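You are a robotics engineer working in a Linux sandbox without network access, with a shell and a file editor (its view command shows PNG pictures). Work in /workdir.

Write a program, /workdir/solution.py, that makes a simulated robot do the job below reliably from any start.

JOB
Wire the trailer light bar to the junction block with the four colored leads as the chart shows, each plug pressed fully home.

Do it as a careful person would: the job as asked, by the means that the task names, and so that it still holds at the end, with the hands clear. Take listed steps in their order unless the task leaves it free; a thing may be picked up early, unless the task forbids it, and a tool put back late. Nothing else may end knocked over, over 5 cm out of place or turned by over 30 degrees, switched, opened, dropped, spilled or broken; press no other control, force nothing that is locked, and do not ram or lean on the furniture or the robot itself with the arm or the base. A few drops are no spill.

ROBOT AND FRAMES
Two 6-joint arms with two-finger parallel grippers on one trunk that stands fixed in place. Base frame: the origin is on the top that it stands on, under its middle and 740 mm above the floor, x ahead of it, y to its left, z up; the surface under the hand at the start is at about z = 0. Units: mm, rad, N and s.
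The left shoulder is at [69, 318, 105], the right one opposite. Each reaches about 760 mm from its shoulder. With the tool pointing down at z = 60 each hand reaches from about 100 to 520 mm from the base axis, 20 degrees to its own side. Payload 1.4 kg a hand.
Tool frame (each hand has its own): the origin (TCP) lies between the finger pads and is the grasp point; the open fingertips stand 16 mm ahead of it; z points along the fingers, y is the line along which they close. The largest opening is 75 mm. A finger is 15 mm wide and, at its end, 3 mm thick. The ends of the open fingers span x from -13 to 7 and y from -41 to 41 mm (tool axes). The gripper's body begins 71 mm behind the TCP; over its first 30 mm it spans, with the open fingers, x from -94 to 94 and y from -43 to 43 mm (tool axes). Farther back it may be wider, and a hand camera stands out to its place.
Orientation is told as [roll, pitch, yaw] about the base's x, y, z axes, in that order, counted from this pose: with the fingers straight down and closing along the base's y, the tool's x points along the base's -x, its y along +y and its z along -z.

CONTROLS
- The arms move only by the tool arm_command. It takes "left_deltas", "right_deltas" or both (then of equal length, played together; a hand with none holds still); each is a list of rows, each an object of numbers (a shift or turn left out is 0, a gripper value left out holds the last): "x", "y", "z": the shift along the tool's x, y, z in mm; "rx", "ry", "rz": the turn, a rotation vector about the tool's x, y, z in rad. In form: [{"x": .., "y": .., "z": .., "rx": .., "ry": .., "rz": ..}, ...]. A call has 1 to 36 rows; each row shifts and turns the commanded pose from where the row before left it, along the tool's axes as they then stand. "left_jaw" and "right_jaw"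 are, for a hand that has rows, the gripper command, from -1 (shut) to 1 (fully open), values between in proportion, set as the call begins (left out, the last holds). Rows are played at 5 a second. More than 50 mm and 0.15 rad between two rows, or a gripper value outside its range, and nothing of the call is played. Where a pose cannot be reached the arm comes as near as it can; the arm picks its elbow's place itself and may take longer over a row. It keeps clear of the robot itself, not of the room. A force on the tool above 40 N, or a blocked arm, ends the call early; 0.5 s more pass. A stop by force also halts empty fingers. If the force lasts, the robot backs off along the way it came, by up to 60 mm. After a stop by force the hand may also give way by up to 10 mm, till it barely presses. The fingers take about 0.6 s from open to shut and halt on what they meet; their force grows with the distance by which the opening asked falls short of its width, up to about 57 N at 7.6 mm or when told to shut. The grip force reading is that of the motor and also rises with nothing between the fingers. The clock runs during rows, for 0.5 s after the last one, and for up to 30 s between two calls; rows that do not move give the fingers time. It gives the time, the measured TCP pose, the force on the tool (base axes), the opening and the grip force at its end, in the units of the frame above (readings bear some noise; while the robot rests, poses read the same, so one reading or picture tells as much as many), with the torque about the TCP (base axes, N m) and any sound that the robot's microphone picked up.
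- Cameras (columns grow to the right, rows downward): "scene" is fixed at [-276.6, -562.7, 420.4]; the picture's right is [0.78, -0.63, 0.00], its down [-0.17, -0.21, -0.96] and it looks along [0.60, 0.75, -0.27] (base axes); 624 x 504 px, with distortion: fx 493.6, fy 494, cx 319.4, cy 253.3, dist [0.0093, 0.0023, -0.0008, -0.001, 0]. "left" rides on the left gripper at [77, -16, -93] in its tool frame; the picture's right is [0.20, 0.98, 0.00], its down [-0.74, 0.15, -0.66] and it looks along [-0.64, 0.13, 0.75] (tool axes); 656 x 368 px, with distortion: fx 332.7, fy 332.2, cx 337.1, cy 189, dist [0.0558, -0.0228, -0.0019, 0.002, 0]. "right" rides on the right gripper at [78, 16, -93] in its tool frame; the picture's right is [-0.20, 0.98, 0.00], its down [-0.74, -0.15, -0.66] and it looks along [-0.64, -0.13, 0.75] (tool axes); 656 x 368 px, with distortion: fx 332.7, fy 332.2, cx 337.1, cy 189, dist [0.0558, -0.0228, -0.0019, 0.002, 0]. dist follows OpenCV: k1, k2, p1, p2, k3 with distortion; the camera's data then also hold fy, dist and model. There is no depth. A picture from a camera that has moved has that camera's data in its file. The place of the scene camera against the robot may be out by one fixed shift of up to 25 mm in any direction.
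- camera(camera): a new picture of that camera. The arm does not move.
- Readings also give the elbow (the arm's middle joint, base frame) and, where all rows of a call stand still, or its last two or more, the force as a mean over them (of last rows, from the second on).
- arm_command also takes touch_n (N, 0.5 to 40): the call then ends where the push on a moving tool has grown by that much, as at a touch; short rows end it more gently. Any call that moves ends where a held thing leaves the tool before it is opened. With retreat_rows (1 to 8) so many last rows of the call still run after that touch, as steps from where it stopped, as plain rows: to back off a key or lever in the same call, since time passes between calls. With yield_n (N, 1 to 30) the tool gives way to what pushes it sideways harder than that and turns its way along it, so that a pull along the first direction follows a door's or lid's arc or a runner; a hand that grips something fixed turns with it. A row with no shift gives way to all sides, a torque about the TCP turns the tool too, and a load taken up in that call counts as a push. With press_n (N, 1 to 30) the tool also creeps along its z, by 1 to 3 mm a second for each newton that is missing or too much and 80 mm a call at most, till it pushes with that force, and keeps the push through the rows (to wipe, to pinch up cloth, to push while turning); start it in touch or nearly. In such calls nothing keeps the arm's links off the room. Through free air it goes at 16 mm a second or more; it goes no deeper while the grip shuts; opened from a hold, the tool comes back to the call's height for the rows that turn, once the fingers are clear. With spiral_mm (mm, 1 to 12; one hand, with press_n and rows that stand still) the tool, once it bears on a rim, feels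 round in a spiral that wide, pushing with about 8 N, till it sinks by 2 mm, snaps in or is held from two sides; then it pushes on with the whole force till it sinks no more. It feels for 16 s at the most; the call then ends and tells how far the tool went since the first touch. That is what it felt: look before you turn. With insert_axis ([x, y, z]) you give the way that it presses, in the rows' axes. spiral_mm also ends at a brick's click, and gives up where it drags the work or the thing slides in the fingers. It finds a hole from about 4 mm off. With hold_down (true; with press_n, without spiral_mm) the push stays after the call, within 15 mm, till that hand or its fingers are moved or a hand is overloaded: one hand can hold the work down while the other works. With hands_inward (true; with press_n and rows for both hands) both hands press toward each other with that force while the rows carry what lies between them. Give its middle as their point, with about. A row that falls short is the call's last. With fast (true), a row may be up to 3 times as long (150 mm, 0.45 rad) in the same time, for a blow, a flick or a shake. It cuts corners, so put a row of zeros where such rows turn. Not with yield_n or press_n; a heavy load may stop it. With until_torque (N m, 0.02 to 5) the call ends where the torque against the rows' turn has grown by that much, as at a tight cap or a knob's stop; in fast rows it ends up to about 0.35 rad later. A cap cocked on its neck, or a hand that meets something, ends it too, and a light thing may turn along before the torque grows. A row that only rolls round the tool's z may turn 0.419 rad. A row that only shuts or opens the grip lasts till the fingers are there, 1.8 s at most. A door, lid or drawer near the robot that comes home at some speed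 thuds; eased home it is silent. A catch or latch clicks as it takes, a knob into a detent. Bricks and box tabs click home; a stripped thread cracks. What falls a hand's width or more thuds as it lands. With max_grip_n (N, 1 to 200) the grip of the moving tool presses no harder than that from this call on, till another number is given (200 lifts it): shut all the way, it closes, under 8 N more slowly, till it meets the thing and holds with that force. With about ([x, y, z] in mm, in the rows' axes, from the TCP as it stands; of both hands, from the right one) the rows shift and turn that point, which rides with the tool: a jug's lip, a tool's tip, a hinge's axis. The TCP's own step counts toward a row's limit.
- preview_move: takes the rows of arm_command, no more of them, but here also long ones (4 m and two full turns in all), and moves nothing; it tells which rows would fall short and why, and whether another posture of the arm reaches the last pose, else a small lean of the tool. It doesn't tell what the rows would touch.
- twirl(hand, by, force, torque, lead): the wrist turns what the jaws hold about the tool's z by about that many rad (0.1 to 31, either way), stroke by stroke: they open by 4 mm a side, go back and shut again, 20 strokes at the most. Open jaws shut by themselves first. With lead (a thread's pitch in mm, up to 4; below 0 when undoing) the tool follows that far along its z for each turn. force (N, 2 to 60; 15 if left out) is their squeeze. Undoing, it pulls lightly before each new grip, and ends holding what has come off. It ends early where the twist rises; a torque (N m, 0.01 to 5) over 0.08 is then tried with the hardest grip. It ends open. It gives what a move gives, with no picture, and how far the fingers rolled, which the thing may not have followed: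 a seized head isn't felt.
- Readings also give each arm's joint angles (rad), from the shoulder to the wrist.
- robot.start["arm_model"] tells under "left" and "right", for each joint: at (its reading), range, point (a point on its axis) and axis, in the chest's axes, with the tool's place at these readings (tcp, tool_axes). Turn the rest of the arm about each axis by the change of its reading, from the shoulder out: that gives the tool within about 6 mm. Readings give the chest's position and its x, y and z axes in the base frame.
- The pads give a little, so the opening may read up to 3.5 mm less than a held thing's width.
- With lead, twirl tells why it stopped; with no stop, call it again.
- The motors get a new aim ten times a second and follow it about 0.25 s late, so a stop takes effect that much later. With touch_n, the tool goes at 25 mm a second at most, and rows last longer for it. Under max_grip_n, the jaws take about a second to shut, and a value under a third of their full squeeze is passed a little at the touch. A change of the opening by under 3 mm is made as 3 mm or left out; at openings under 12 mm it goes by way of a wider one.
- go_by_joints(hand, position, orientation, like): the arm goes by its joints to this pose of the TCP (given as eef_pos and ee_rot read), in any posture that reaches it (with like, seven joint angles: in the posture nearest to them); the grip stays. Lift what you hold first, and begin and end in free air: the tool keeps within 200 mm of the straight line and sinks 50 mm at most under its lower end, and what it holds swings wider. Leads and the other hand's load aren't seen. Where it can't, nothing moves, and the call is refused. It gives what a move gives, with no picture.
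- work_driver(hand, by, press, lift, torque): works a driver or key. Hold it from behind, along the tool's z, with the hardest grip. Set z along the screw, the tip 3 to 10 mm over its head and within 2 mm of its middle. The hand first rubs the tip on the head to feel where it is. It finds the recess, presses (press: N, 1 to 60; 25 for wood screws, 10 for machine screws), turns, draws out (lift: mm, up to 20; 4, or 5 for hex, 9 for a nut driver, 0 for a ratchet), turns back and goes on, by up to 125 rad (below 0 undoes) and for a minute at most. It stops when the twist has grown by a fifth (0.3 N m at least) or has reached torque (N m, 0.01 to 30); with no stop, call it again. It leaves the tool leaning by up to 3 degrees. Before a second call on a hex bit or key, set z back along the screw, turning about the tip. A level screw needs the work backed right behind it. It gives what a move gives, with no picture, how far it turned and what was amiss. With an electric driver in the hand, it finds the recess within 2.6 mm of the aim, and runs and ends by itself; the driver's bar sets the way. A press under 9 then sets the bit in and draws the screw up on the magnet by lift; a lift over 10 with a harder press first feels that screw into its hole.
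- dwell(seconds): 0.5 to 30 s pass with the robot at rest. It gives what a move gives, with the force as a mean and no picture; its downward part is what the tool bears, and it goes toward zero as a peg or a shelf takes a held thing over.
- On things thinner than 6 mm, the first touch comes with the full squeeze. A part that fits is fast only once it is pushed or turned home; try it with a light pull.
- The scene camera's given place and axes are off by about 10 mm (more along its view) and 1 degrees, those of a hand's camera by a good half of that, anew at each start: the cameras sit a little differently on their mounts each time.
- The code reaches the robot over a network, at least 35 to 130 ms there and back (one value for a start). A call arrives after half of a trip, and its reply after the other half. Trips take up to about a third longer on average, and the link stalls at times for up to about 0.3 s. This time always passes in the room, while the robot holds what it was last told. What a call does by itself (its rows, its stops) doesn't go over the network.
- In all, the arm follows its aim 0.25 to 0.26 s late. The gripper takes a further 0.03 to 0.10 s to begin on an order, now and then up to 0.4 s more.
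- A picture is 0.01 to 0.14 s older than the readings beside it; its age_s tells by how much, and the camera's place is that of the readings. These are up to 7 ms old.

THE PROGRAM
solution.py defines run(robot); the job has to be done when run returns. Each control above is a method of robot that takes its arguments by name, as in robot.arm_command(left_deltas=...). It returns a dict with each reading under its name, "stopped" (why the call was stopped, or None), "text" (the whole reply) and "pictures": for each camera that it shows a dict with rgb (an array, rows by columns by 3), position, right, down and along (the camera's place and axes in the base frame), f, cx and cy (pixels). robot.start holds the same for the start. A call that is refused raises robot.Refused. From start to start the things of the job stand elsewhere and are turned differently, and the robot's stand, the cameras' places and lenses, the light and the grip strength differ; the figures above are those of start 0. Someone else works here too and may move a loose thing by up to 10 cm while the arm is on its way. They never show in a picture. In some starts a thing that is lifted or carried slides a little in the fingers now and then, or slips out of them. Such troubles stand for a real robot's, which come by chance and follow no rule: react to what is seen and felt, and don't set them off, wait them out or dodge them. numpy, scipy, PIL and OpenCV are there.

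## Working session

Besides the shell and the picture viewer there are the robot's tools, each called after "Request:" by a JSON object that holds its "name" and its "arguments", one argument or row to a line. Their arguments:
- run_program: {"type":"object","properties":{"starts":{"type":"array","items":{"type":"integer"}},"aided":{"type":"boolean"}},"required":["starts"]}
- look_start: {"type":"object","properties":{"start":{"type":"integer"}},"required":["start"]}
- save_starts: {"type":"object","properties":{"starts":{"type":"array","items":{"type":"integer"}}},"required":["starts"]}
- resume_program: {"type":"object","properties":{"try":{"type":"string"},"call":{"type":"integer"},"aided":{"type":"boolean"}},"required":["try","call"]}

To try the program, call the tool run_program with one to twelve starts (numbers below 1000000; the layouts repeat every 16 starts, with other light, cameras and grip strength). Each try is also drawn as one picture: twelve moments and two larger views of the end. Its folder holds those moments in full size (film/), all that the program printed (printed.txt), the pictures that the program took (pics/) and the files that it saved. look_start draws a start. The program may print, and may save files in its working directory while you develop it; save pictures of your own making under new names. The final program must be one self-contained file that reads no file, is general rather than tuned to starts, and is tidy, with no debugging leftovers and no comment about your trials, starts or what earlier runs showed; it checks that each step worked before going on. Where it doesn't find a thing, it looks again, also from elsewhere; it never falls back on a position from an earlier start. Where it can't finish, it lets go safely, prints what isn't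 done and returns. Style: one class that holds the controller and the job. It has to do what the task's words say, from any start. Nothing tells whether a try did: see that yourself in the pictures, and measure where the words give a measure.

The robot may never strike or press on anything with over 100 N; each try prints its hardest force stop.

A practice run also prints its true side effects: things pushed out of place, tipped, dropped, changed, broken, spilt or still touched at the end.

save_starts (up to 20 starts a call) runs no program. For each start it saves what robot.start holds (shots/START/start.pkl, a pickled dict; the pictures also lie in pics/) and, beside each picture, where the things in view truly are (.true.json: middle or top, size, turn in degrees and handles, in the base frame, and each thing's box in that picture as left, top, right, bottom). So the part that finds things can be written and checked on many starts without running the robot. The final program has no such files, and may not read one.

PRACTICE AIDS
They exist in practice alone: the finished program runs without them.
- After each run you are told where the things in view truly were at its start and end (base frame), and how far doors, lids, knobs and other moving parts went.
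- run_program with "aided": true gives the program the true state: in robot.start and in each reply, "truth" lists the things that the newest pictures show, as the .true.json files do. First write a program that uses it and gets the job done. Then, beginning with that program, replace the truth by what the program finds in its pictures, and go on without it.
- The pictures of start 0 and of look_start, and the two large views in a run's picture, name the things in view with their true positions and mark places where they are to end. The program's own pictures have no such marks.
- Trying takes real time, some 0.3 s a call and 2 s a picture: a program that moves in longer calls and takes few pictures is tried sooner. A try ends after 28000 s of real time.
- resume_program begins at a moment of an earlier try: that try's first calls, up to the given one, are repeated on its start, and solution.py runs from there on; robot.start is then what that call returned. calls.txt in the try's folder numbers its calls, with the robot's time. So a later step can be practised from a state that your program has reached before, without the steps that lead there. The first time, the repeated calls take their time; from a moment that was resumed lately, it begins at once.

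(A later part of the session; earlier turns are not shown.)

```bash
cd /workdir && cat parts/e_job.py
```

```text
    # ------------------------------------------------------- finding the work

    def view_of(self, target, distance, jaw=None, **options):
        self.travel(self.vantage(np.asarray(target, float), distance, **options), jaw=jaw)
        return self.look()

    def survey(self):
        """Finds the fixture and calibrates arm and camera on the sockets' rings."""
        views = []
        for x, y, azimuth in ((320, 250, -120), (320, 250, 120), (350, 100, 150), (350, 400, -150), (250, 250, 180)):
            views.append(self.view_of((x, y, 20), 330, jaw=75, azimuth=np.radians(azimuth)))
            if self.learn(views[-1]):
                break
        else:
            raise Trouble("the block and the bar were not found")
        for u, v, distance, azimuth, tilt in ((70, 70, 280, -90, 35), (0, 0, 200, -120, -10), (158, 0, 230, 180, -15),
                                              (0, 0, 200, 120, -10), (70, -70, 280, 90, 35), (60, 0, 330, 120, 30)):
            views.append(self.view_of(self.from_fixture([u, v, 30]), distance, azimuth=np.radians(azimuth),
                                      tilt=np.radians(tilt), height=100))
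            self.learn(views[-1])
        self.tips = self.find_fingertips(views)
        self.adjust()
        self.learn_bench(views)
        for view in views:
            self.note_plugs(view)

    def note_plugs(self, view, near=None):
        """Remembers the loose plugs that a view shows, and gives them by colour."""
        found = {}
        for colour, names in CHART.items():
            count = sum(name not in self.seated for name in names)
            plugs = self.find_plugs(view, colour, near) if count else []
            found[colour] = [plug[1:] for plug in plugs if self.tries_at(plug[1]) < 5][:count]
            older = [old for old in self.loose[colour]
                     if all(np.linalg.norm(old[0] - new[0]) > 12 for new in found[colour])]
            self.loose[colour] = (found[colour] + older)[:count]
        return found

    def search(self, colour):
        """Yields the loose plugs of a colour, view by view: first those on the bench, then those on the fixture.

        Each view is aimed where a plug is likeliest to lie, given what the views before it have shown.
        """
        u, v = grid(np.arange(-240, 181, 15), np.arange(-480, 481, 15))
        spots = self.from_fixture(np.c_[u, v, np.zeros(len(u))])
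        spots[:, 2] = self.surface(spots) + 7
        known = [middle for middle, _ in self.loose[colour]]
        odds = np.exp(-(u / 170) ** 2 - (v / 350) ** 2) * np.where(spots[:, 2] > 25, 0.3, 1)
        for middle in known:
            odds *= 1 + 30 * np.exp(-((spots - middle) ** 2).sum(1) / 90 ** 2)
        for name in CHART[colour]:
            if name in self.seated:
                odds *= np.linalg.norm(spots - self.socket(name), axis=1) < LEAD_LENGTH
        odds *= box_distance(spots - SHOULDER * [1, 1, 0], np.array([-34, -103, -50]), np.array([34, 103, 99])) > 7
        for step in 8 * heading(np.arange(8) * np.pi / 4):
            odds *= abs(self.surface(spots + step) + 7 - spots[:, 2]) < 10
        for name in self.seated:
            odds *= np.linalg.norm(spots - self.socket(name), axis=1) > 25
        nearness = np.exp(-((u[:, None] - u) ** 2 + (v[:, None] - v) ** 2) / 50 ** 2)
        views = []
        for count in range(16):
            k = (odds * (nearness @ odds)).argmax()
            odds *= 1 - 0.7 * nearness[k] ** 3
            try:
                views.append(self.view_of(np.mean(known, 0) if known and not count else spots[k], 290, jaw=OPEN, height=150))
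            except Trouble:
                continue
            yield self.note_plugs(views[-1])[colour]
            odds[self.shows(views[-1], spots)] *= 0.08
        for view in views:
            plugs = [plug[1:] for plug in self.find_plugs(view, colour, raised=True) if plug[0] > 0.72]
            yield [plug for plug in plugs if self.tries_at(plug[0]) < 2 and self.confirm(view, *plug)[2] > 0.43]

    def tries_at(self, middle, way=None):
        return sum(way in (None, other) and np.linalg.norm(spot - middle) < 15 for spot, other in self.tried)

    def other_plugs(self, points, middle):
        """How far points are from the known loose plugs, apart from the one at middle."""
        gaps = [segment_distance(points, other - 20 * heading(direction), other + 20 * heading(direction)) - 7
                for plugs in self.loose.values() for other, direction in plugs if np.linalg.norm(other - middle) > 12]
        return np.min(gaps + [np.full(points.shape[:-1], 999.0)], 0)

    # ----------------------------------------------------------- taking a plug

    def off_walls(self, middle):
        """A plug that seems to reach into a wall is tilted by its lead, and lies farther out."""
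        local = self.to_fixture(middle)
        for box in SOLIDS[SOLIDS[:, 4] > local[2] + 10]:
            away = local[:2] - np.clip(local[:2], box[[0, 2]], box[[1, 3]])
            local[:2] += away * max(8.5 / (np.linalg.norm(away) + 1e-6) - 1, 0)
        return self.from_fixture(local)

    def plan_grasp(self, middle, direction, way):
        """The best pose in which to take a lying plug in that way, or None."""
        middle, jaw = self.off_walls(middle), way.jaw
        swings, backs, tilts, leans, shifts = grid([0, 0.2, -0.2, 0.4, -0.4], *way[3:])
        axes = hand_frame(direction + way.quarter * np.pi / 2 + swings, tilts, leans)
        place = middle + np.outer(shifts, heading(direction + np.pi / 2)) - np.outer(backs, heading(direction))
        corners = np.array([[x, y * (jaw / 2 - 4), 16] for x in (6, -7) for y in (-1, 1)]) - PINCH
        place[:, 2] = middle[2] - (2 if way.quarter % 2 else 7) - (axes @ corners.T)[:, 2].min(1)
        doubt = self.tries_at(middle, way)
        cost = way.cost + (2 * (0.5 - tilts) if way == BY_BODY else abs(tilts)) + doubt * (2.5 + 3 * abs(tilts))
        cost += 2 * abs(swings) + 2 * abs(leans) + 0.08 * abs(shifts) + 0.03 * (backs - way.backs[0])
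        good = np.ones(len(cost), bool)
        for rise in (50, 20, 2):
            q = inverse(place + rise * UP - axes @ PINCH, axes)
            good[good] = self.feasible(q[good], jaw, room=0.5, body=4, margin=0.03)
        if not good.any():
            return None
        centres, radii = self.spheres(*forward(q[good]), jaw)
        gaps = self.room_gaps(q[good], jaw) + 99 * (middle[2] > 20) * (radii <= 3.5)
        gaps = np.minimum(gaps, self.other_plugs(centres, middle) - radii)
        cost = cost[good] + 6 * ramp(gaps / (2.5 + 0.3 * radii), 1, -0.4).max(1)
        cost += 5 * ramp(self.body_clearance(q[good], jaw), 14, 4) ** 2
        k = np.flatnonzero(good)[cost.argmin()]
        return SimpleNamespace(cost=cost.min(), middle=middle, direction=direction, way=way,
                               place=place[k], axes=axes[k], tilt=tilts[k])

    def best_grasp(self, middle, direction, favoured=None):
        grasps = [self.plan_grasp(middle, direction, way) for way in WAYS]
        return min(filter(None, grasps), key=lambda grasp: grasp.cost - (grasp.way == favoured), default=None)

    def choose(self, colour):
        """The grasp to make next. Of two plugs, the one farther out goes first, as it would be pushed farther still."""
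        for plugs in self.search(colour):
            grasps = list(filter(None, (self.best_grasp(*plug) for plug in plugs)))
            if grasps:
                return min(grasps, key=lambda grasp: grasp.cost - 0.04 * abs(self.to_fixture(grasp.middle)[0] + 20))
        return None

    def approach(self, colour, grasp):
        """Comes down over a lying plug, looking at it twice on the way; gives the grasp as it then stands."""
        for rise in (50, 22):
            turning = np.linalg.norm(turn_between(self.pose()[1], grasp.axes)) > 0.6
            self.travel(inverse(grasp.place + rise * UP - grasp.axes @ PINCH, grasp.axes),
                        TRANSIT if rise == 50 or turning else 0, grasp.way.jaw)
            view, middle, direction = self.look(), grasp.middle, grasp.direction
            raised = middle[2] > 20
            if rise == 50 and not raised:
                self.note_plugs(view, middle)
            plugs = self.find_plugs(view, colour, near=middle, raised=raised)
            plugs = [(place, way) for overlap, place, way in plugs if np.linalg.norm(place - middle) < 20
                     and (overlap > 0.8 or abs(wrap(way - direction)) < 0.5)]
            if plugs:
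                middle, direction = min(plugs, key=lambda plug: np.linalg.norm(plug[0] - grasp.middle))
            else:
                *seen, strength = self.confirm(view, middle, direction)
                if strength > (0.43 if raised else 0.33):
                    middle, direction = seen
                elif rise == 50 and not self.tries_at(middle):
                    raise Trouble(f"the {colour} plug is not where it was")
            grasp = (self.best_grasp if rise == 50 else self.plan_grasp)(middle, direction, grasp.way)
            if grasp is None:
                raise Trouble(f"the {colour} plug is out of reach")
        return grasp

    def close_on(self, grasp):
        """Shuts the fingers on a plug. One that its twisted lead holds on edge is taken higher and pressed flat."""
        floor, axes = self.where(PINCH) + 5 * grasp.tilt * heading(grasp.direction), grasp.axes
        self.grip(0, force=14, pause=5)
        for lift in (5.3, 6.5):
            if self.holding() and self.opening() > FLAT:
                self.grip(OPEN, pause=1)
                self.follow(inverse(floor + np.outer([6, 12, 12, 9, lift + 1.5, lift], UP) - axes @ PINCH, axes))
                self.grip(0, force=12, pause=5)
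                self.push(floor, axes, PINCH, 15, rows=6)
                self.grip(0, force=1)
                self.unload()
                self.grip(0, force=14)

    def pick(self, colour, grasp):
        """Takes a lying plug and lifts it backward, so that a lead that lies across it slides off."""
        try:
            grasp = self.approach(colour, grasp)
        finally:
            self.tried.append((grasp.middle, grasp.way))
        place, axes, self.way, by_ends = grasp.place, grasp.axes, grasp.way, grasp.way.quarter % 2
        self.follow(self.line(place + 15 * UP, axes, PINCH))
        self.follow(self.line(place - (0.5 if by_ends else 2.5) * UP, axes, PINCH, step=6), free=False)
        if self.where(PINCH)[2] > place[2] + 4 and not by_ends:
            self.push(place, axes, PINCH, 7, rows=3)
        if self.where(PINCH)[2] > place[2] + (7.5 if by_ends else 5.5):
            raise Trouble(f"the hand did not get down to the {colour} plug")
        if by_ends or self.by_cord():
            self.grip(0, force=14, pause=6)
        else:
            self.close_on(grasp)
        if not self.holding():
            raise Trouble(f"the {colour} plug was missed")
        self.loose[colour] = [plug for plug in self.loose[colour] if np.linalg.norm(plug[0] - grasp.middle) > 12]
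        centre, angle = (PINCH + (grasp.middle - place) @ axes) * [1, 0, 1], np.pi / 2 - grasp.tilt
        self.hold = np.r_[centre + BALL * np.array([np.sin(angle), 0, np.cos(angle)]), angle]
        backs = place + 35 * UP - np.outer([25, 12, 0], heading(grasp.direction))
        free = self.feasible(inverse(backs - axes @ PINCH, axes), self.opening(), room=6, body=4, margin=0.03)
        self.follow(self.line(backs[free.argmax() if free.any() else -1], axes, PINCH, step=12))

    def by_cord(self):
        return self.way.backs[0] > SHOULDER_Z

    def holding(self):
        return (1.5 if self.by_cord() else 11) < self.opening() < 35

    def check_hold(self, colour, guess, spread, view=None):
        if not self.holding():
            raise Trouble(f"the {colour} plug slipped out")
        view = view or self.look()
        hold, strength = self.see_hold(view, guess, spread)
        if strength < 0.36 or self.opening() > FLAT + 0.4:
            raise Trouble(f"the {colour} plug does not sit well in the fingers")
        self.hold = hold
        if not self.has_colour(view, hold, colour):
            raise Trouble(f"the plug in the fingers is not {colour}")
        return hold

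    def carry(self, goal):
        """Moves a held plug: low for a short way, else above the other leads."""
        near = np.linalg.norm((forward(goal)[0] - self.pose()[0])[:2]) < 130
        self.travel(goal, 80 if near else TRANSIT)

    def lay_down(self, colour):
        """Lays the held plug on a free part of the bench, turned so that it is easy to take."""
        ball, plug_axes = self.held(self.hold)
        pinch, twist, jaw = ball - BALL * plug_axes[:, 2], self.way.quarter * np.pi / 2, self.way.jaw
        here, side = self.where(pinch), self.pose()[1][:, 1]
        pointing = np.arctan2(side[1], side[0]) + np.pi / 2 - twist
        u, v, directions = grid(np.arange(-160, 61, 20), np.arange(-340, 341, 20), np.radians(np.arange(0, 360, 20)))
        places = self.from_fixture(np.c_[u, v, np.full(len(u), 9)])
        good = np.min([box_distance(np.c_[u, v], box[[0, 2]], box[[1, 3]]) for box in SOLIDS], 0) > 38
        good &= self.other_plugs(places, here) > 30
        for name in CHART[colour]:
            if name in self.seated:
                good &= np.linalg.norm(places - self.socket(name), axis=1) < 330
        axes = hand_frame(directions + twist, np.clip(np.pi / 2 - self.hold[3], -0.4, 0.5))
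        for frames, back in ((hand_frame(directions, 0.35), 0), (axes, 0), (axes, 40)):
            q = inverse(places + back * (0.6 * UP - heading(directions)) - frames @ pinch, frames)
            good[good] = self.feasible(q[good], jaw, room=3, body=15, margin=0.05 if frames is axes else 0.25)
        if not good.any():
            raise Trouble("there is no place to lay the plug")
        swing = wrap(directions - pointing)
        miss = places - here - (40 + 40 * abs(swing))[:, None] * heading(directions - swing / 2)
        cost = np.linalg.norm(miss, axis=1) + 30 * abs(swing)
        for spot, _ in self.tried:
            cost += 40 * ramp(np.linalg.norm(places - spot, axis=1), 60, 20)
        k = np.flatnonzero(good)[cost[good].argmin()]
        self.carry(q[k])
        self.follow(self.line(places[k] + 8 * max(0, 1 - self.hold[3]) * UP, axes[k], pinch, step=10), free=False)
        self.let_go()
        self.loose[colour].insert(0, (places[k], directions[k]))

    def let_go(self):
        self.unload()
        self.grip(max(OPEN, min(self.opening() + 12, WIDE)), pause=2)
        self.hold = None

    # ------------------------------------------------------ standing a plug up

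    def plan_pivot(self, hold):
        """A joint path to an end wall of the block and round the pin, that place, and the way the fingers push.

        The pin creeps up the wall on the way, so that its friction helps the plug to turn.
        """
        ball, plug_axes = self.held(hold)
        heel, t = ball - HEEL * plug_axes[:, 2], np.r_[0, 0, np.linspace(0, 1, 12)]
        plans = []
        for side, u, ease in zip(*grid([-1, 1], [-34, 9], [0, 0.12, 0.24])):
            inward = -side * self.fixture[1][:, 1]
            wall = self.from_fixture([u, side * BLOCK_END, 0])
            tilt = min(np.clip(0.8 - hold[3], -0.5, 0) + ease, 0)
            axes = hand_frame(np.arctan2(inward[1], inward[0]), (1 - t) * tilt)
            last = np.arcsin(np.clip((axes[-1] @ (NAIL - heel) @ inward - PIN_RADIUS) / HEEL, 0, 0.8))
            slants = (1 - t) * (hold[3] + tilt) + t * last
            places = (wall - np.outer(PIN_RADIUS + HEEL * np.sin(slants), inward) + axes @ (NAIL - heel)
                      + np.outer(5 + 6.5 * ramp(t, 0, 0.6) + HEEL * np.cos(slants), UP))
            places[:2] += np.outer([15, 7], 0.5 * UP - inward)
            places[:, 2] = np.minimum(places[:, 2], wall[2] + 35)
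            path = inverse(places - axes @ NAIL, axes)
            if (self.joint_margin(path) > 0.03).all() and self.body_clearance(path, 14).min() > 6:
                gap = self.room_gaps(path, 14)[:, :len(HAND)].min()
                crowded = self.other_plugs(wall - np.outer([8, 25], inward), self.where(PINCH)).min() < 12
                cost = (np.linalg.norm(wall - self.where(PINCH)) / 30 + abs(path[0, 5] - self.joints()[5]) / 2
                        + 6 * max(slants[0] - 0.8, 0) + ease + 8 * ramp(gap, 9, -4) + 2 * crowded + (u > 0))
                plans.append((cost, path, wall, inward))
        if not plans:
            raise Trouble("the ends of the block are out of reach")
        return min(plans, key=lambda plan: plan[0])[1:]

    def stand_up(self, colour):
        """Turns the plug in the slackened fingers by easing its pin against an end wall of the block."""
        path, wall, inward = self.plan_pivot(self.hold)
        self.carry(path[0])
        self.follow(path[1:2], jaw=0, force=1, pause=5)
        push = self.deflection(path[-1], NAIL, inward)
        self.follow(path[2:] + np.outer(2.5 * ramp(np.arange(12), 0, 2), push), free=False)
        unturned = ramp((wall - self.where(NAIL)) @ inward, 5, 20)
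        self.grip(0, force=200)
        self.unload()
        self.follow(self.line(self.where(NAIL) - 22 * inward + 30 * UP, None, NAIL, step=12))
        hold = self.check_hold(colour, UPRIGHT + unturned * (self.hold - UPRIGHT),
                               np.array([1.5, 0.5, 3, 0.13]) + unturned * np.array([3, 0, 2, 0.1]))
        ball, plug_axes = self.held(hold)
        return hold[3] < 0.62 and (ball - NAIL) @ plug_axes[:, 2] > BALL - SHOULDER_Z + 1.5

    # ------------------------------------------------------------ plugging in

    def plan_insertion(self, name, hold, avoid):
        """The tool axes that hold the plug upright over a socket, with room to press and a view of the hole."""
        hole, ball = self.socket(name), hold[:3]
        azimuths = np.radians(np.arange(0, 360, 5))
        axes = hand_frame(azimuths, -hold[3])
        good = np.ones(len(azimuths), bool)
        for rise, margin in ((40, 0.03), (18, 0.06), (-8, 0.1)):
            q = inverse(hole + rise * UP - axes @ ball, axes)
            good[good] = self.feasible(q[good], OPEN, room=2, body=10, margin=margin)
        pressed = q[good] + 34 * self.deflection(q[good], ball, -UP)
        good[good] = (self.joint_margin(pressed) > 0.02) & (self.body_clearance(pressed, 14) > 6)
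        if not good.any():
            raise Trouble(f"socket {name} is out of reach")
        q, axes, azimuths = q[good], axes[good], azimuths[good]
        cost = 0.5 * abs(q[:, 5] - self.joints()[5]) + ramp(self.room_clearance(q, OPEN), 15, 0)
        eyes = hole + 18 * UP + axes @ (self.mount[0] - ball)
        for other in self.seated:
            for z in (15, 35, 60):
                cost += 0.6 * ramp(segment_distance(self.socket(other) + z * UP, eyes, hole), 26, 12)
        for azimuth in avoid:
            cost += 1.5 * ramp(abs(wrap(azimuths - azimuth)), 0.7, 0)
        k = cost.argmin()
        avoid.append(azimuths[k])
        return axes[k]

    def probe(self, place, axes, ball, depth):
        """Lowers the pin lightly on a place of a socket; gives the height at which it comes to rest."""
        self.follow(np.vstack([self.line(place + 10 * UP, axes, ball, step=6),
                               [inverse(place + z * UP - axes @ ball, axes) for z in (8, 6)]]))
        self.follow(self.line(place - depth * UP, axes, ball, step=2.5), free=False)
        return self.where(ball)[2] - PIN_RADIUS - place[2]

    def rise(self, ball, height):
        place = self.where(ball)
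        self.follow(self.line(np.r_[place[:2], height], None, ball, step=6))

    def press(self, axes, ball, hole):
        """Presses the entered plug down until it has snapped and bottomed; tells whether it did.

        A stiff plug is rocked a little. At the end the grip is eased, so that the plug can right itself.
        """
        bottom = np.r_[self.where(ball)[:2], hole[2] - (BALL - SHOULDER_Z)]
        self.heard = ""
        going = self.push(bottom, axes, ball, 21, rows=8)
        for force, rock in ((28, 0), (34, 0), (34, 0.05), (39, 0.07)):
            snapped = "snap" in self.heard
            for twist in [*rock * heading(np.arange(4 if rock else 0) * np.pi / 2), np.zeros(3)]:
                going = going and self.push(bottom, axes @ turn(twist), ball, force, rows=3)
            if snapped:
                break
        if going and "snap" in self.heard:
            self.grip(0, force=0.75 * force, pause=3)
        self.unload()
        return "snap" in self.heard or self.where(ball)[2] - PIN_RADIUS < hole[2] - 9

    def insert(self, colour, name, hold, avoid):
        axes, hole = self.plan_insertion(name, hold, avoid), self.socket(name)
        self.travel(inverse(hole + 18 * UP - axes @ hold[:3], axes))
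        view = self.look()
        ball = self.check_hold(colour, hold, [0.8, 0.3, 1.2, 0.04], view)[:3]
        ring = self.trace_ring(self.yellowness(view["rgb"]), self.camera(view), hole, least=0.45)
        if ring is not None:
            hole = ring[0]
        ahead = unit(axes[:, 0] * [1, 1, 0])
        aside = np.cross(UP, ahead)
        height = self.probe(hole + 7 * aside, axes, ball, 2) + TOUCH_GIVE
        self.rise(ball, hole[2] + 9)
        if abs(height) > 4:
            self.rise(ball, hole[2] + 38)
            return False
        sight = unit(ball - self.mount[0])
        ball = ball - height * sight / (axes @ sight)[2]
        for x, y in ((0, 0), (0, 0), (2, 0), (-2, 0), (0, 2.5), (0, -2.5), (4, 0), (-4, 0)):
            if not self.holding():
                raise Trouble(f"the {colour} plug slipped out")
            if self.probe(hole + x * ahead + y * aside, axes, ball, 5.5) < -2 and self.press(axes, ball, hole):
                self.grip(OPEN, pause=2)
                self.hold = None
                self.rise(ball, hole[2] + 38)
                self.seated[name] = colour
                return True
            self.rise(ball, hole[2] + 9)
        self.rise(ball, hole[2] + 38)
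        return False

    # ----------------------------------------------------------------- the job

    def connect(self, colour, name, grasp):
        """One go at a connection. A plug that can't be taken the right way is only moved to a better place."""
        self.pick(colour, grasp)
        if self.way != BY_BODY:
            self.lay_down(colour)
            return
        ball, plug_axes = self.held(self.check_hold(colour, self.hold + [0, 0, 1, 0], [3.5, 0.5, 1.5, 0.07]))
        if (ball - HEEL * plug_axes[:, 2])[0] < -14:
            raise Trouble(f"the {colour} plug is held too near its pin")
        if not any(self.stand_up(colour) for _ in range(2)):
            raise Trouble(f"the {colour} plug did not stand up")
        avoid = []
        if not any(self.insert(colour, name, self.hold, avoid) for _ in range(2)):
            raise Trouble(f"the {colour} plug did not go into socket {name}")

    def recover(self, colour):
        """Frees the hand after a setback, laying down what it holds."""
        try:
            if self.hold is not None and self.holding():
                self.lay_down(colour)
                return
        except Trouble:
            pass
        if self.hold is not None:
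            self.loose[colour].append((self.where(PINCH) * [1, 1, 0] + 7 * UP, 0.0))
        self.let_go()

    def work(self):
        for colour, name in ORDER:
            self.tried = []
            for _ in range(8):
                grasp = name not in self.seated and self.choose(colour)
                if not grasp:
                    break
                try:
                    self.connect(colour, name, grasp)
                except Trouble as trouble:
                    self.report(trouble)
                    self.recover(colour)

    def inspect(self):
        """Looks over all sockets; one whose whole ring shows is empty."""
        for u, v, azimuth in ((0, 0, 120), (158, 100, 130), (158, -100, -130), (0, 0, -120)):
            try:
                view = self.view_of(self.from_fixture([u, v, SOCKET_Z]), 300, jaw=75, azimuth=np.radians(azimuth),
                                    tilt=0.3, height=TRANSIT)
            except Trouble:
                continue
            yellow, camera = self.yellowness(view["rgb"]), self.camera(view)
            for name in list(self.seated):
                if self.trace_ring(yellow, camera, self.socket(name), least=0.85) is not None:
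                    self.report(f"socket {name} is empty again")
                    del self.seated[name]

    def report(self, trouble):
        print(trouble)

    def run(self):
        home = self.reading()
        try:
            self.survey()
            for _ in range(3):
                self.work()
                self.inspect()
                if len(self.seated) == len(SOCKETS):
                    break
            self.travel(home + self.offset)
        except (Trouble, self.robot.Refused) as trouble:
            self.report(trouble)
            self.let_go()
        for colour, name in ORDER:
            if name not in self.seated:
                print(f"Not done: the {colour} plug is not in socket {name}.")
```

```bash
cd /workdir && cat parts/b_motion.py parts/z_tail.py
```

```text
class Wiring:
    """The controller of the left arm and the job."""

    def __init__(self, robot):
        self.robot = robot
        self.state = robot.start
        self.command = self.reading()
        self.band = np.full(6, 0.009)
        self.lead = np.zeros(6)
        self.doubt = 0.5
        self.adrift = False
        self.heard = ""
        self.offset = np.zeros(6)
        picture = robot.start["pictures"]["left"]
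        position, axes = forward(self.command)
        view = np.array([picture["right"], picture["down"], picture["along"]]).T
        self.nominal_mount = (axes.T @ (picture["position"] - position),
                              Rotation.from_matrix(axes.T @ view).as_matrix())
        self.mount = self.nominal_mount
        self.lens = np.array([[picture["f"], 0, picture["cx"]], [0, picture["fy"], picture["cy"]], [0, 0, 1]])
        self.distortion = np.array(picture["dist"], float)
        self.size = picture["rgb"].shape[1::-1]
        self.fixture = None
        self.sightings, self.tips = [], []
        self.bench = None
        self.seated = {}
        self.hold = None
        self.loose = {colour: [] for colour in CHART}
        self.way = BY_BODY
        self.tried = []
        self.random = np.random.default_rng(0)

    # ---------------------------------------------------------------- motion

    def reading(self):
        axes = Rotation.from_euler("xyz", self.state["left_ee_rot"]).as_matrix() @ DOWN
        joints = np.delete(np.array(self.state["left_joint angles"], float), 2)
        return (joints + inverse(np.array(self.state["left_eef_pos"], float), axes)) / 2

    def joints(self):
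        return self.reading() + self.offset

    def pose(self):
        return forward(self.joints())

    def opening(self):
        return float(self.state["left_opening"])

    def force(self):
        return np.linalg.norm(self.state["left_ft_force"])

    def play(self, commands, jaw=None, force=None, pause=0):
        """Sends joint commands as rows; tells whether all of them were played."""
        while True:
            position, axes = forward(np.vstack([self.command, commands]))
            shifts = np.einsum("nji,nj->ni", axes[:-1], np.diff(position, axis=0))
            turns = turn_between(axes[:-1], axes[1:])
            long = np.flatnonzero((np.linalg.norm(shifts, axis=1) > 48) | (np.linalg.norm(turns, axis=1) > 0.145))
            if not len(long):
                break
            before = np.vstack([self.command, commands])[long]
            commands = np.insert(commands, long, (before + commands[long]) / 2, axis=0)
        commands = np.vstack([commands] + [commands[-1]] * pause)
        rows = np.vstack([np.hstack([shifts, turns]), np.zeros((pause, 6))])
        extra = {} if jaw is None else {"left_jaw": jaw / 37.5 - 1}
        if force is not None:
            extra["max_grip_n"] = force
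        for first in range(0, len(rows), 36):
            deltas = [dict(zip(("x", "y", "z", "rx", "ry", "rz"), row.tolist())) for row in rows[first:first + 36]]
            self.state = self.robot.arm_command(left_deltas=deltas, **extra)
            played = np.vstack([self.command, commands[first:first + 36]])
            self.command = played[-1]
            self.heard += "".join(re.findall(r"heard.*", self.state["text"]))
            short = re.search(r"out of reach.*?row (\d+)", self.state["text"])
            if short or self.state["stopped"]:
                pressing = short and not self.state["stopped"] and self.force() > 8
                self.command = played[int(short[1]) - 1] if pressing else self.reading()
                self.lead, self.adrift = np.zeros(6), True
                return False
        return True

    def anchor(self):
        """Makes the robot's commanded pose known again after a call was cut short."""
        here = self.reading()
        try:
            self.state = self.robot.go_by_joints(
                hand="left", position=list(self.state["left_eef_pos"]), orientation=list(self.state["left_ee_rot"]),
                like=list(self.state["left_joint angles"]))
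        except self.robot.Refused:
            return
        self.command, self.lead, self.doubt, self.adrift = here, np.zeros(6), 0.3, False

    def follow(self, path, free=True, **options):
        """Moves through joint poses, leading each joint by what its friction holds back."""
        path = np.atleast_2d(path) - self.offset
        last, side, commands = self.reading(), np.zeros(6), []
        start = last
        for q in path:
            moves = abs(q - last) > 0.0012
            side = np.where(moves, np.sign(q - last), side)
            last = np.where(moves, q, last)
            commands.append(q + np.where(side != 0, side * self.band, self.lead))
        done = self.play(np.array(commands), **options)
        if done:
            lag = self.command - self.reading()
            if free and self.force() < 6:
                steady = (path[-1] - np.vstack([start, path])[max(0, len(path) - 3)]) * side > 0.012
                surprise = np.where(steady, lag - side * self.band, 0)
                self.command = self.command - self.doubt * surprise
                self.band = np.clip(self.band + 0.15 * (1 - self.doubt) * surprise * side, 0.003, 0.03)
                self.doubt = max(0.7 * self.doubt, 0.1)
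            self.lead = np.clip(self.command - self.reading(), -self.band, self.band)
        return done

    def line(self, position, axes=None, point=np.zeros(3), step=20.0):
        """The joint path on which a point of the tool goes straight to position."""
        start, start_axes = self.pose()
        start = start + start_axes @ point
        swing = np.zeros(3) if axes is None else turn_between(start_axes, axes)
        count = int(max(np.linalg.norm(position - start), 200 * np.linalg.norm(swing)) / step) + 1
        t = np.arange(1, count + 1)[:, None] / count
        frames = start_axes @ turn(t * swing)
        path = inverse(start + t * (position - start) - frames @ point, frames)
        if not (self.joint_margin(path) > 0).all():
            raise Trouble("a straight move is out of reach")
        return path

    def unload(self):
        """Takes the push off the tool without moving it."""
        count = int(abs(self.command - self.reading()).max() / 0.05) + 1
        self.play(np.linspace(self.command, self.reading(), count + 1)[1:])
        self.lead = np.zeros(6)

    def deflection(self, q, point, force):
        """How far the joints' aim must lie beyond q for a point of the tool to push with force."""
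        position, axes = forward(q[..., None, :] + 1e-5 * np.eye(7, 6, -1))
        places = position + axes @ point
        return (places[..., 1:, :] - places[..., :1, :]) @ force / 1e-5 / STIFFNESS

    def push(self, place, axes, point, force, rows):
        """Pushes a point of the tool down on place with that force."""
        goal = inverse(place - axes @ point, axes)
        aim = goal - self.offset + force * self.deflection(goal, point, -UP)
        return self.play(np.linspace(self.command, aim, rows + 1)[1:])

    def where(self, point):
        position, axes = self.pose()
        return position + axes @ point

    def grip(self, jaw, force=None, pause=3):
        return self.play(self.command[None], jaw=jaw, force=force, pause=pause)

    # -------------------------------------------------------------- planning

    def joint_margin(self, q):
        q = q - self.offset
        return np.nan_to_num(np.minimum(q - LOWER, UPPER - q).min(-1), nan=-1.0)

    def to_fixture(self, points):
        return (points - self.fixture[0]) @ self.fixture[1]

    def from_fixture(self, points):
        return np.asarray(points, float) @ self.fixture[1].T + self.fixture[0]

    def socket(self, name):
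        return self.from_fixture([*SOCKETS[name], SOCKET_Z])

    @staticmethod
    def spheres(position, axes, opening):
        finger = FINGER + [0, opening / 2, 0, 0]
        balls = np.vstack([HAND, finger, finger * [1, -1, 1, 1]])
        return position[..., None, :] + balls[:, :3] @ np.swapaxes(axes, -1, -2), balls[:, 3]

    def body_clearance(self, q, opening):
        """How far the hand stays from the robot itself, as the robot reckons it."""
        position, axes, shoulder, elbow, wrist = linkage(q - self.offset)
        centres, radii = self.spheres(position, axes, opening)
        radii = np.maximum(radii, 8)
        foot = SHOULDER * [1, 1, 0]
        gaps = [segment_distance(centres, shoulder[..., None, :], elbow[..., None, :]) - 30,
                segment_distance(centres, foot, shoulder[..., None, :] + 6 * UP) - 44,
                box_distance(centres, foot - [34, 103, 0], foot + [34, 103, 58]),
                np.linalg.norm(centres[..., :2], axis=-1) - 55]
        mast = np.linalg.norm(wrist[..., :2], axis=-1) - 70
        return np.minimum((np.min(gaps, 0) - radii).min(-1), mast)

    def room_gaps(self, q, opening):
        """How far each sphere stays from the fixture, the chart, seated plugs and, fingertips apart, the bench."""
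        centres, radii = self.spheres(*forward(q), opening)
        gap = np.where(radii > 3.5, centres[..., 2], 99)
        if self.fixture is not None:
            local = self.to_fixture(centres)
            plugs = [(u - 8, u + 8, v - 8, v + 8, SOCKET_Z + 42) for u, v in map(SOCKETS.get, self.seated)]
            for u0, u1, v0, v1, top in [*SOLIDS, *plugs]:
                gap = np.minimum(gap, box_distance(local, np.array([u0, v0, -50]), np.array([u1, v1, top])))
        return gap - radii

    def room_clearance(self, q, opening):
        return self.room_gaps(q, opening).min(-1)

    def feasible(self, q, opening, room=5.0, body=5.0, margin=0.04):
        good = self.joint_margin(q) > margin
        good[good] = self.body_clearance(q[good], opening) > body
        good[good] = self.room_clearance(q[good], opening) > room
        return good

    @staticmethod
    def polar(q):
        """A pose as swing, reach, height, pitch, wrist yaw and roll."""
        position = forward(q)[0]
        return np.array([q[0], (position - SHOULDER) @ heading(-q[0]), position[2], q[1:4].sum(), q[4], q[5]])

    def unpolar(self, poses):
        """Joint angles for polar poses; the fingers lean outward where the wrist would pass its stop."""
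        pitch = poses[:, 3].copy()
        out = heading(-poses[:, 0])
        for _ in range(12):
            q = np.column_stack([poses[:, 0], np.zeros((len(poses), 2)), pitch, poses[:, 4:]])
            position, axes = forward(q)
            position = position + (poses[:, 1] - ((position - SHOULDER) * out).sum(1))[:, None] * out
            position[:, 2] = poses[:, 2]
            q = inverse(position, axes)
            pitch -= np.nan_to_num(np.maximum(q[:, 3] - self.offset[3] - UPPER[3] + 0.035, 0)) * 0.7
        return q

    def route(self, goal, height, opening, pace=1.0):
        """A clear joint path to goal: up to height, across and down, bent round what is in the way."""
        a, b = self.polar(self.joints()), self.polar(goal)
        stops = [a, *np.maximum([a, b], [-9, 0, height, -9, -9, -9]), b]
        poses = []
        for p, n in zip(stops, stops[1:]):
            length = np.linalg.norm((n - p) * [max(p[1], n[1], 250), 1, 1, 200, 250, 250])
            count = int(np.ceil(length / (30 * pace)))
            poses += [p + (n - p) * (i + 1) / count for i in range(count)]
        if len(poses) < 2:
            return goal[None]
        for detours in (np.zeros((1, 6)), np.column_stack(grid(*DETOURS))):
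            q = self.unpolar((np.array(poses[:-1])[:, None] + detours).reshape(-1, 6)).reshape(-1, len(detours), 6)
            good, gaps = self.joint_margin(q) > 0.01, np.full(q.shape[:2], -999.0)
            gaps[good] = np.minimum(self.body_clearance(q[good], opening), self.room_clearance(q[good], opening) + 6)
            if gaps[:, 0].min() > 12 and len(detours) == 1:
                return np.vstack([q[:, 0], goal])
        shifts = detours * [200, 1, 1, 170, 0, 0]
        sizes, steps = np.linalg.norm(shifts, axis=1), np.linalg.norm(shifts[:, None] - shifts, axis=2)
        steps = (steps / 40) ** 2 + 1e3 * (steps > 56)
        total, links = steps[sizes.argmin()], []
        for costs in 0.5 * np.maximum(14 - gaps, 0) ** 2 + (sizes - 2 * shifts[:, 2]) / 100:
            onward = (total + costs)[:, None] + steps
            total = onward.min(0)
            links.append(onward.argmin(0))
        chosen = [sizes.argmin()]
        for link in links[::-1]:
            chosen.insert(0, link[chosen[0]])
        chosen = np.arange(len(q)), chosen[:-1]
        if gaps[chosen].min() < 0:
            raise Trouble("no clear way for the arm")
        return np.vstack([q[chosen], goal])

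    def travel(self, goal, height=TRANSIT, jaw=None):
        """Goes to goal; with a plug in hand it goes in stages, and back again if a lead pulls."""
        if self.adrift:
            self.anchor()
        opening = self.opening() if jaw is None else max(jaw, self.opening())
        start, path = self.joints(), self.route(goal, height, opening, 1.2 if self.hold is None else 0.9)
        stages = 1 if self.hold is None else (len(path) + 4) // 5
        for stage in np.array_split(np.arange(len(path)), stages):
            done = self.follow(path[stage], jaw=jaw)
            if self.hold is not None and not self.holding():
                raise Trouble("the plug slipped out on the way")
            if self.force() > SNAG_FORCE:
                self.follow(np.vstack([start, path[:stage[-1]]])[::-1], free=False)
                raise Trouble("a lead caught on the way")
            if not done:
                raise Trouble("the arm was stopped on its way")

    def vantage(self, target, distance, azimuth=None, tilt=0.6, height=130.0, opening=75.0):
        """Joint angles from which the camera sees target, ahead of the fingers, from about that distance."""
        azimuths, tilts, leans, distances, sides = grid(
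            np.radians(np.arange(0, 360, 10)), np.radians(np.arange(-20, 41, 10)), np.radians(np.arange(-30, 31, 10)),
            distance * np.array([1, 1.15, 1.3, 1.5]), [0, -0.3, 0.3, -0.6, 0.6])
        axes = hand_frame(azimuths, tilts, leans)
        sights = unit(np.outer(sides, [1, 0, 0]) + [0, -0.22, 1]) @ self.mount[1].T
        position = target - np.einsum("nij,nj->ni", axes, self.mount[0] + distances[:, None] * sights)
        q = inverse(position, axes)
        cost = 1.5 * abs(tilts - tilt) + 1.5 * abs(leans) + 2 * np.log(distances / distance) + 10 * abs(sides)
        if azimuth is None:
            cost = cost + 0.3 * np.linalg.norm(q - self.joints(), axis=1)
        else:
            cost = cost + abs(wrap(azimuths - azimuth))
        order = np.argsort(cost)
        order = order[position[order, 2] > height]
        order = order[self.joint_margin(q[order]) > 0.05]
        for batch in np.array_split(order, len(order) // 600 + 1):
            for k in batch[self.feasible(q[batch], opening, room=20, body=15)]:
                if self.clear_of_arm({"q": q[k] - self.offset}, target, 20):
                    return q[k]
        raise Trouble("no place to look from")

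def run(robot):
    Wiring(robot).run()
```

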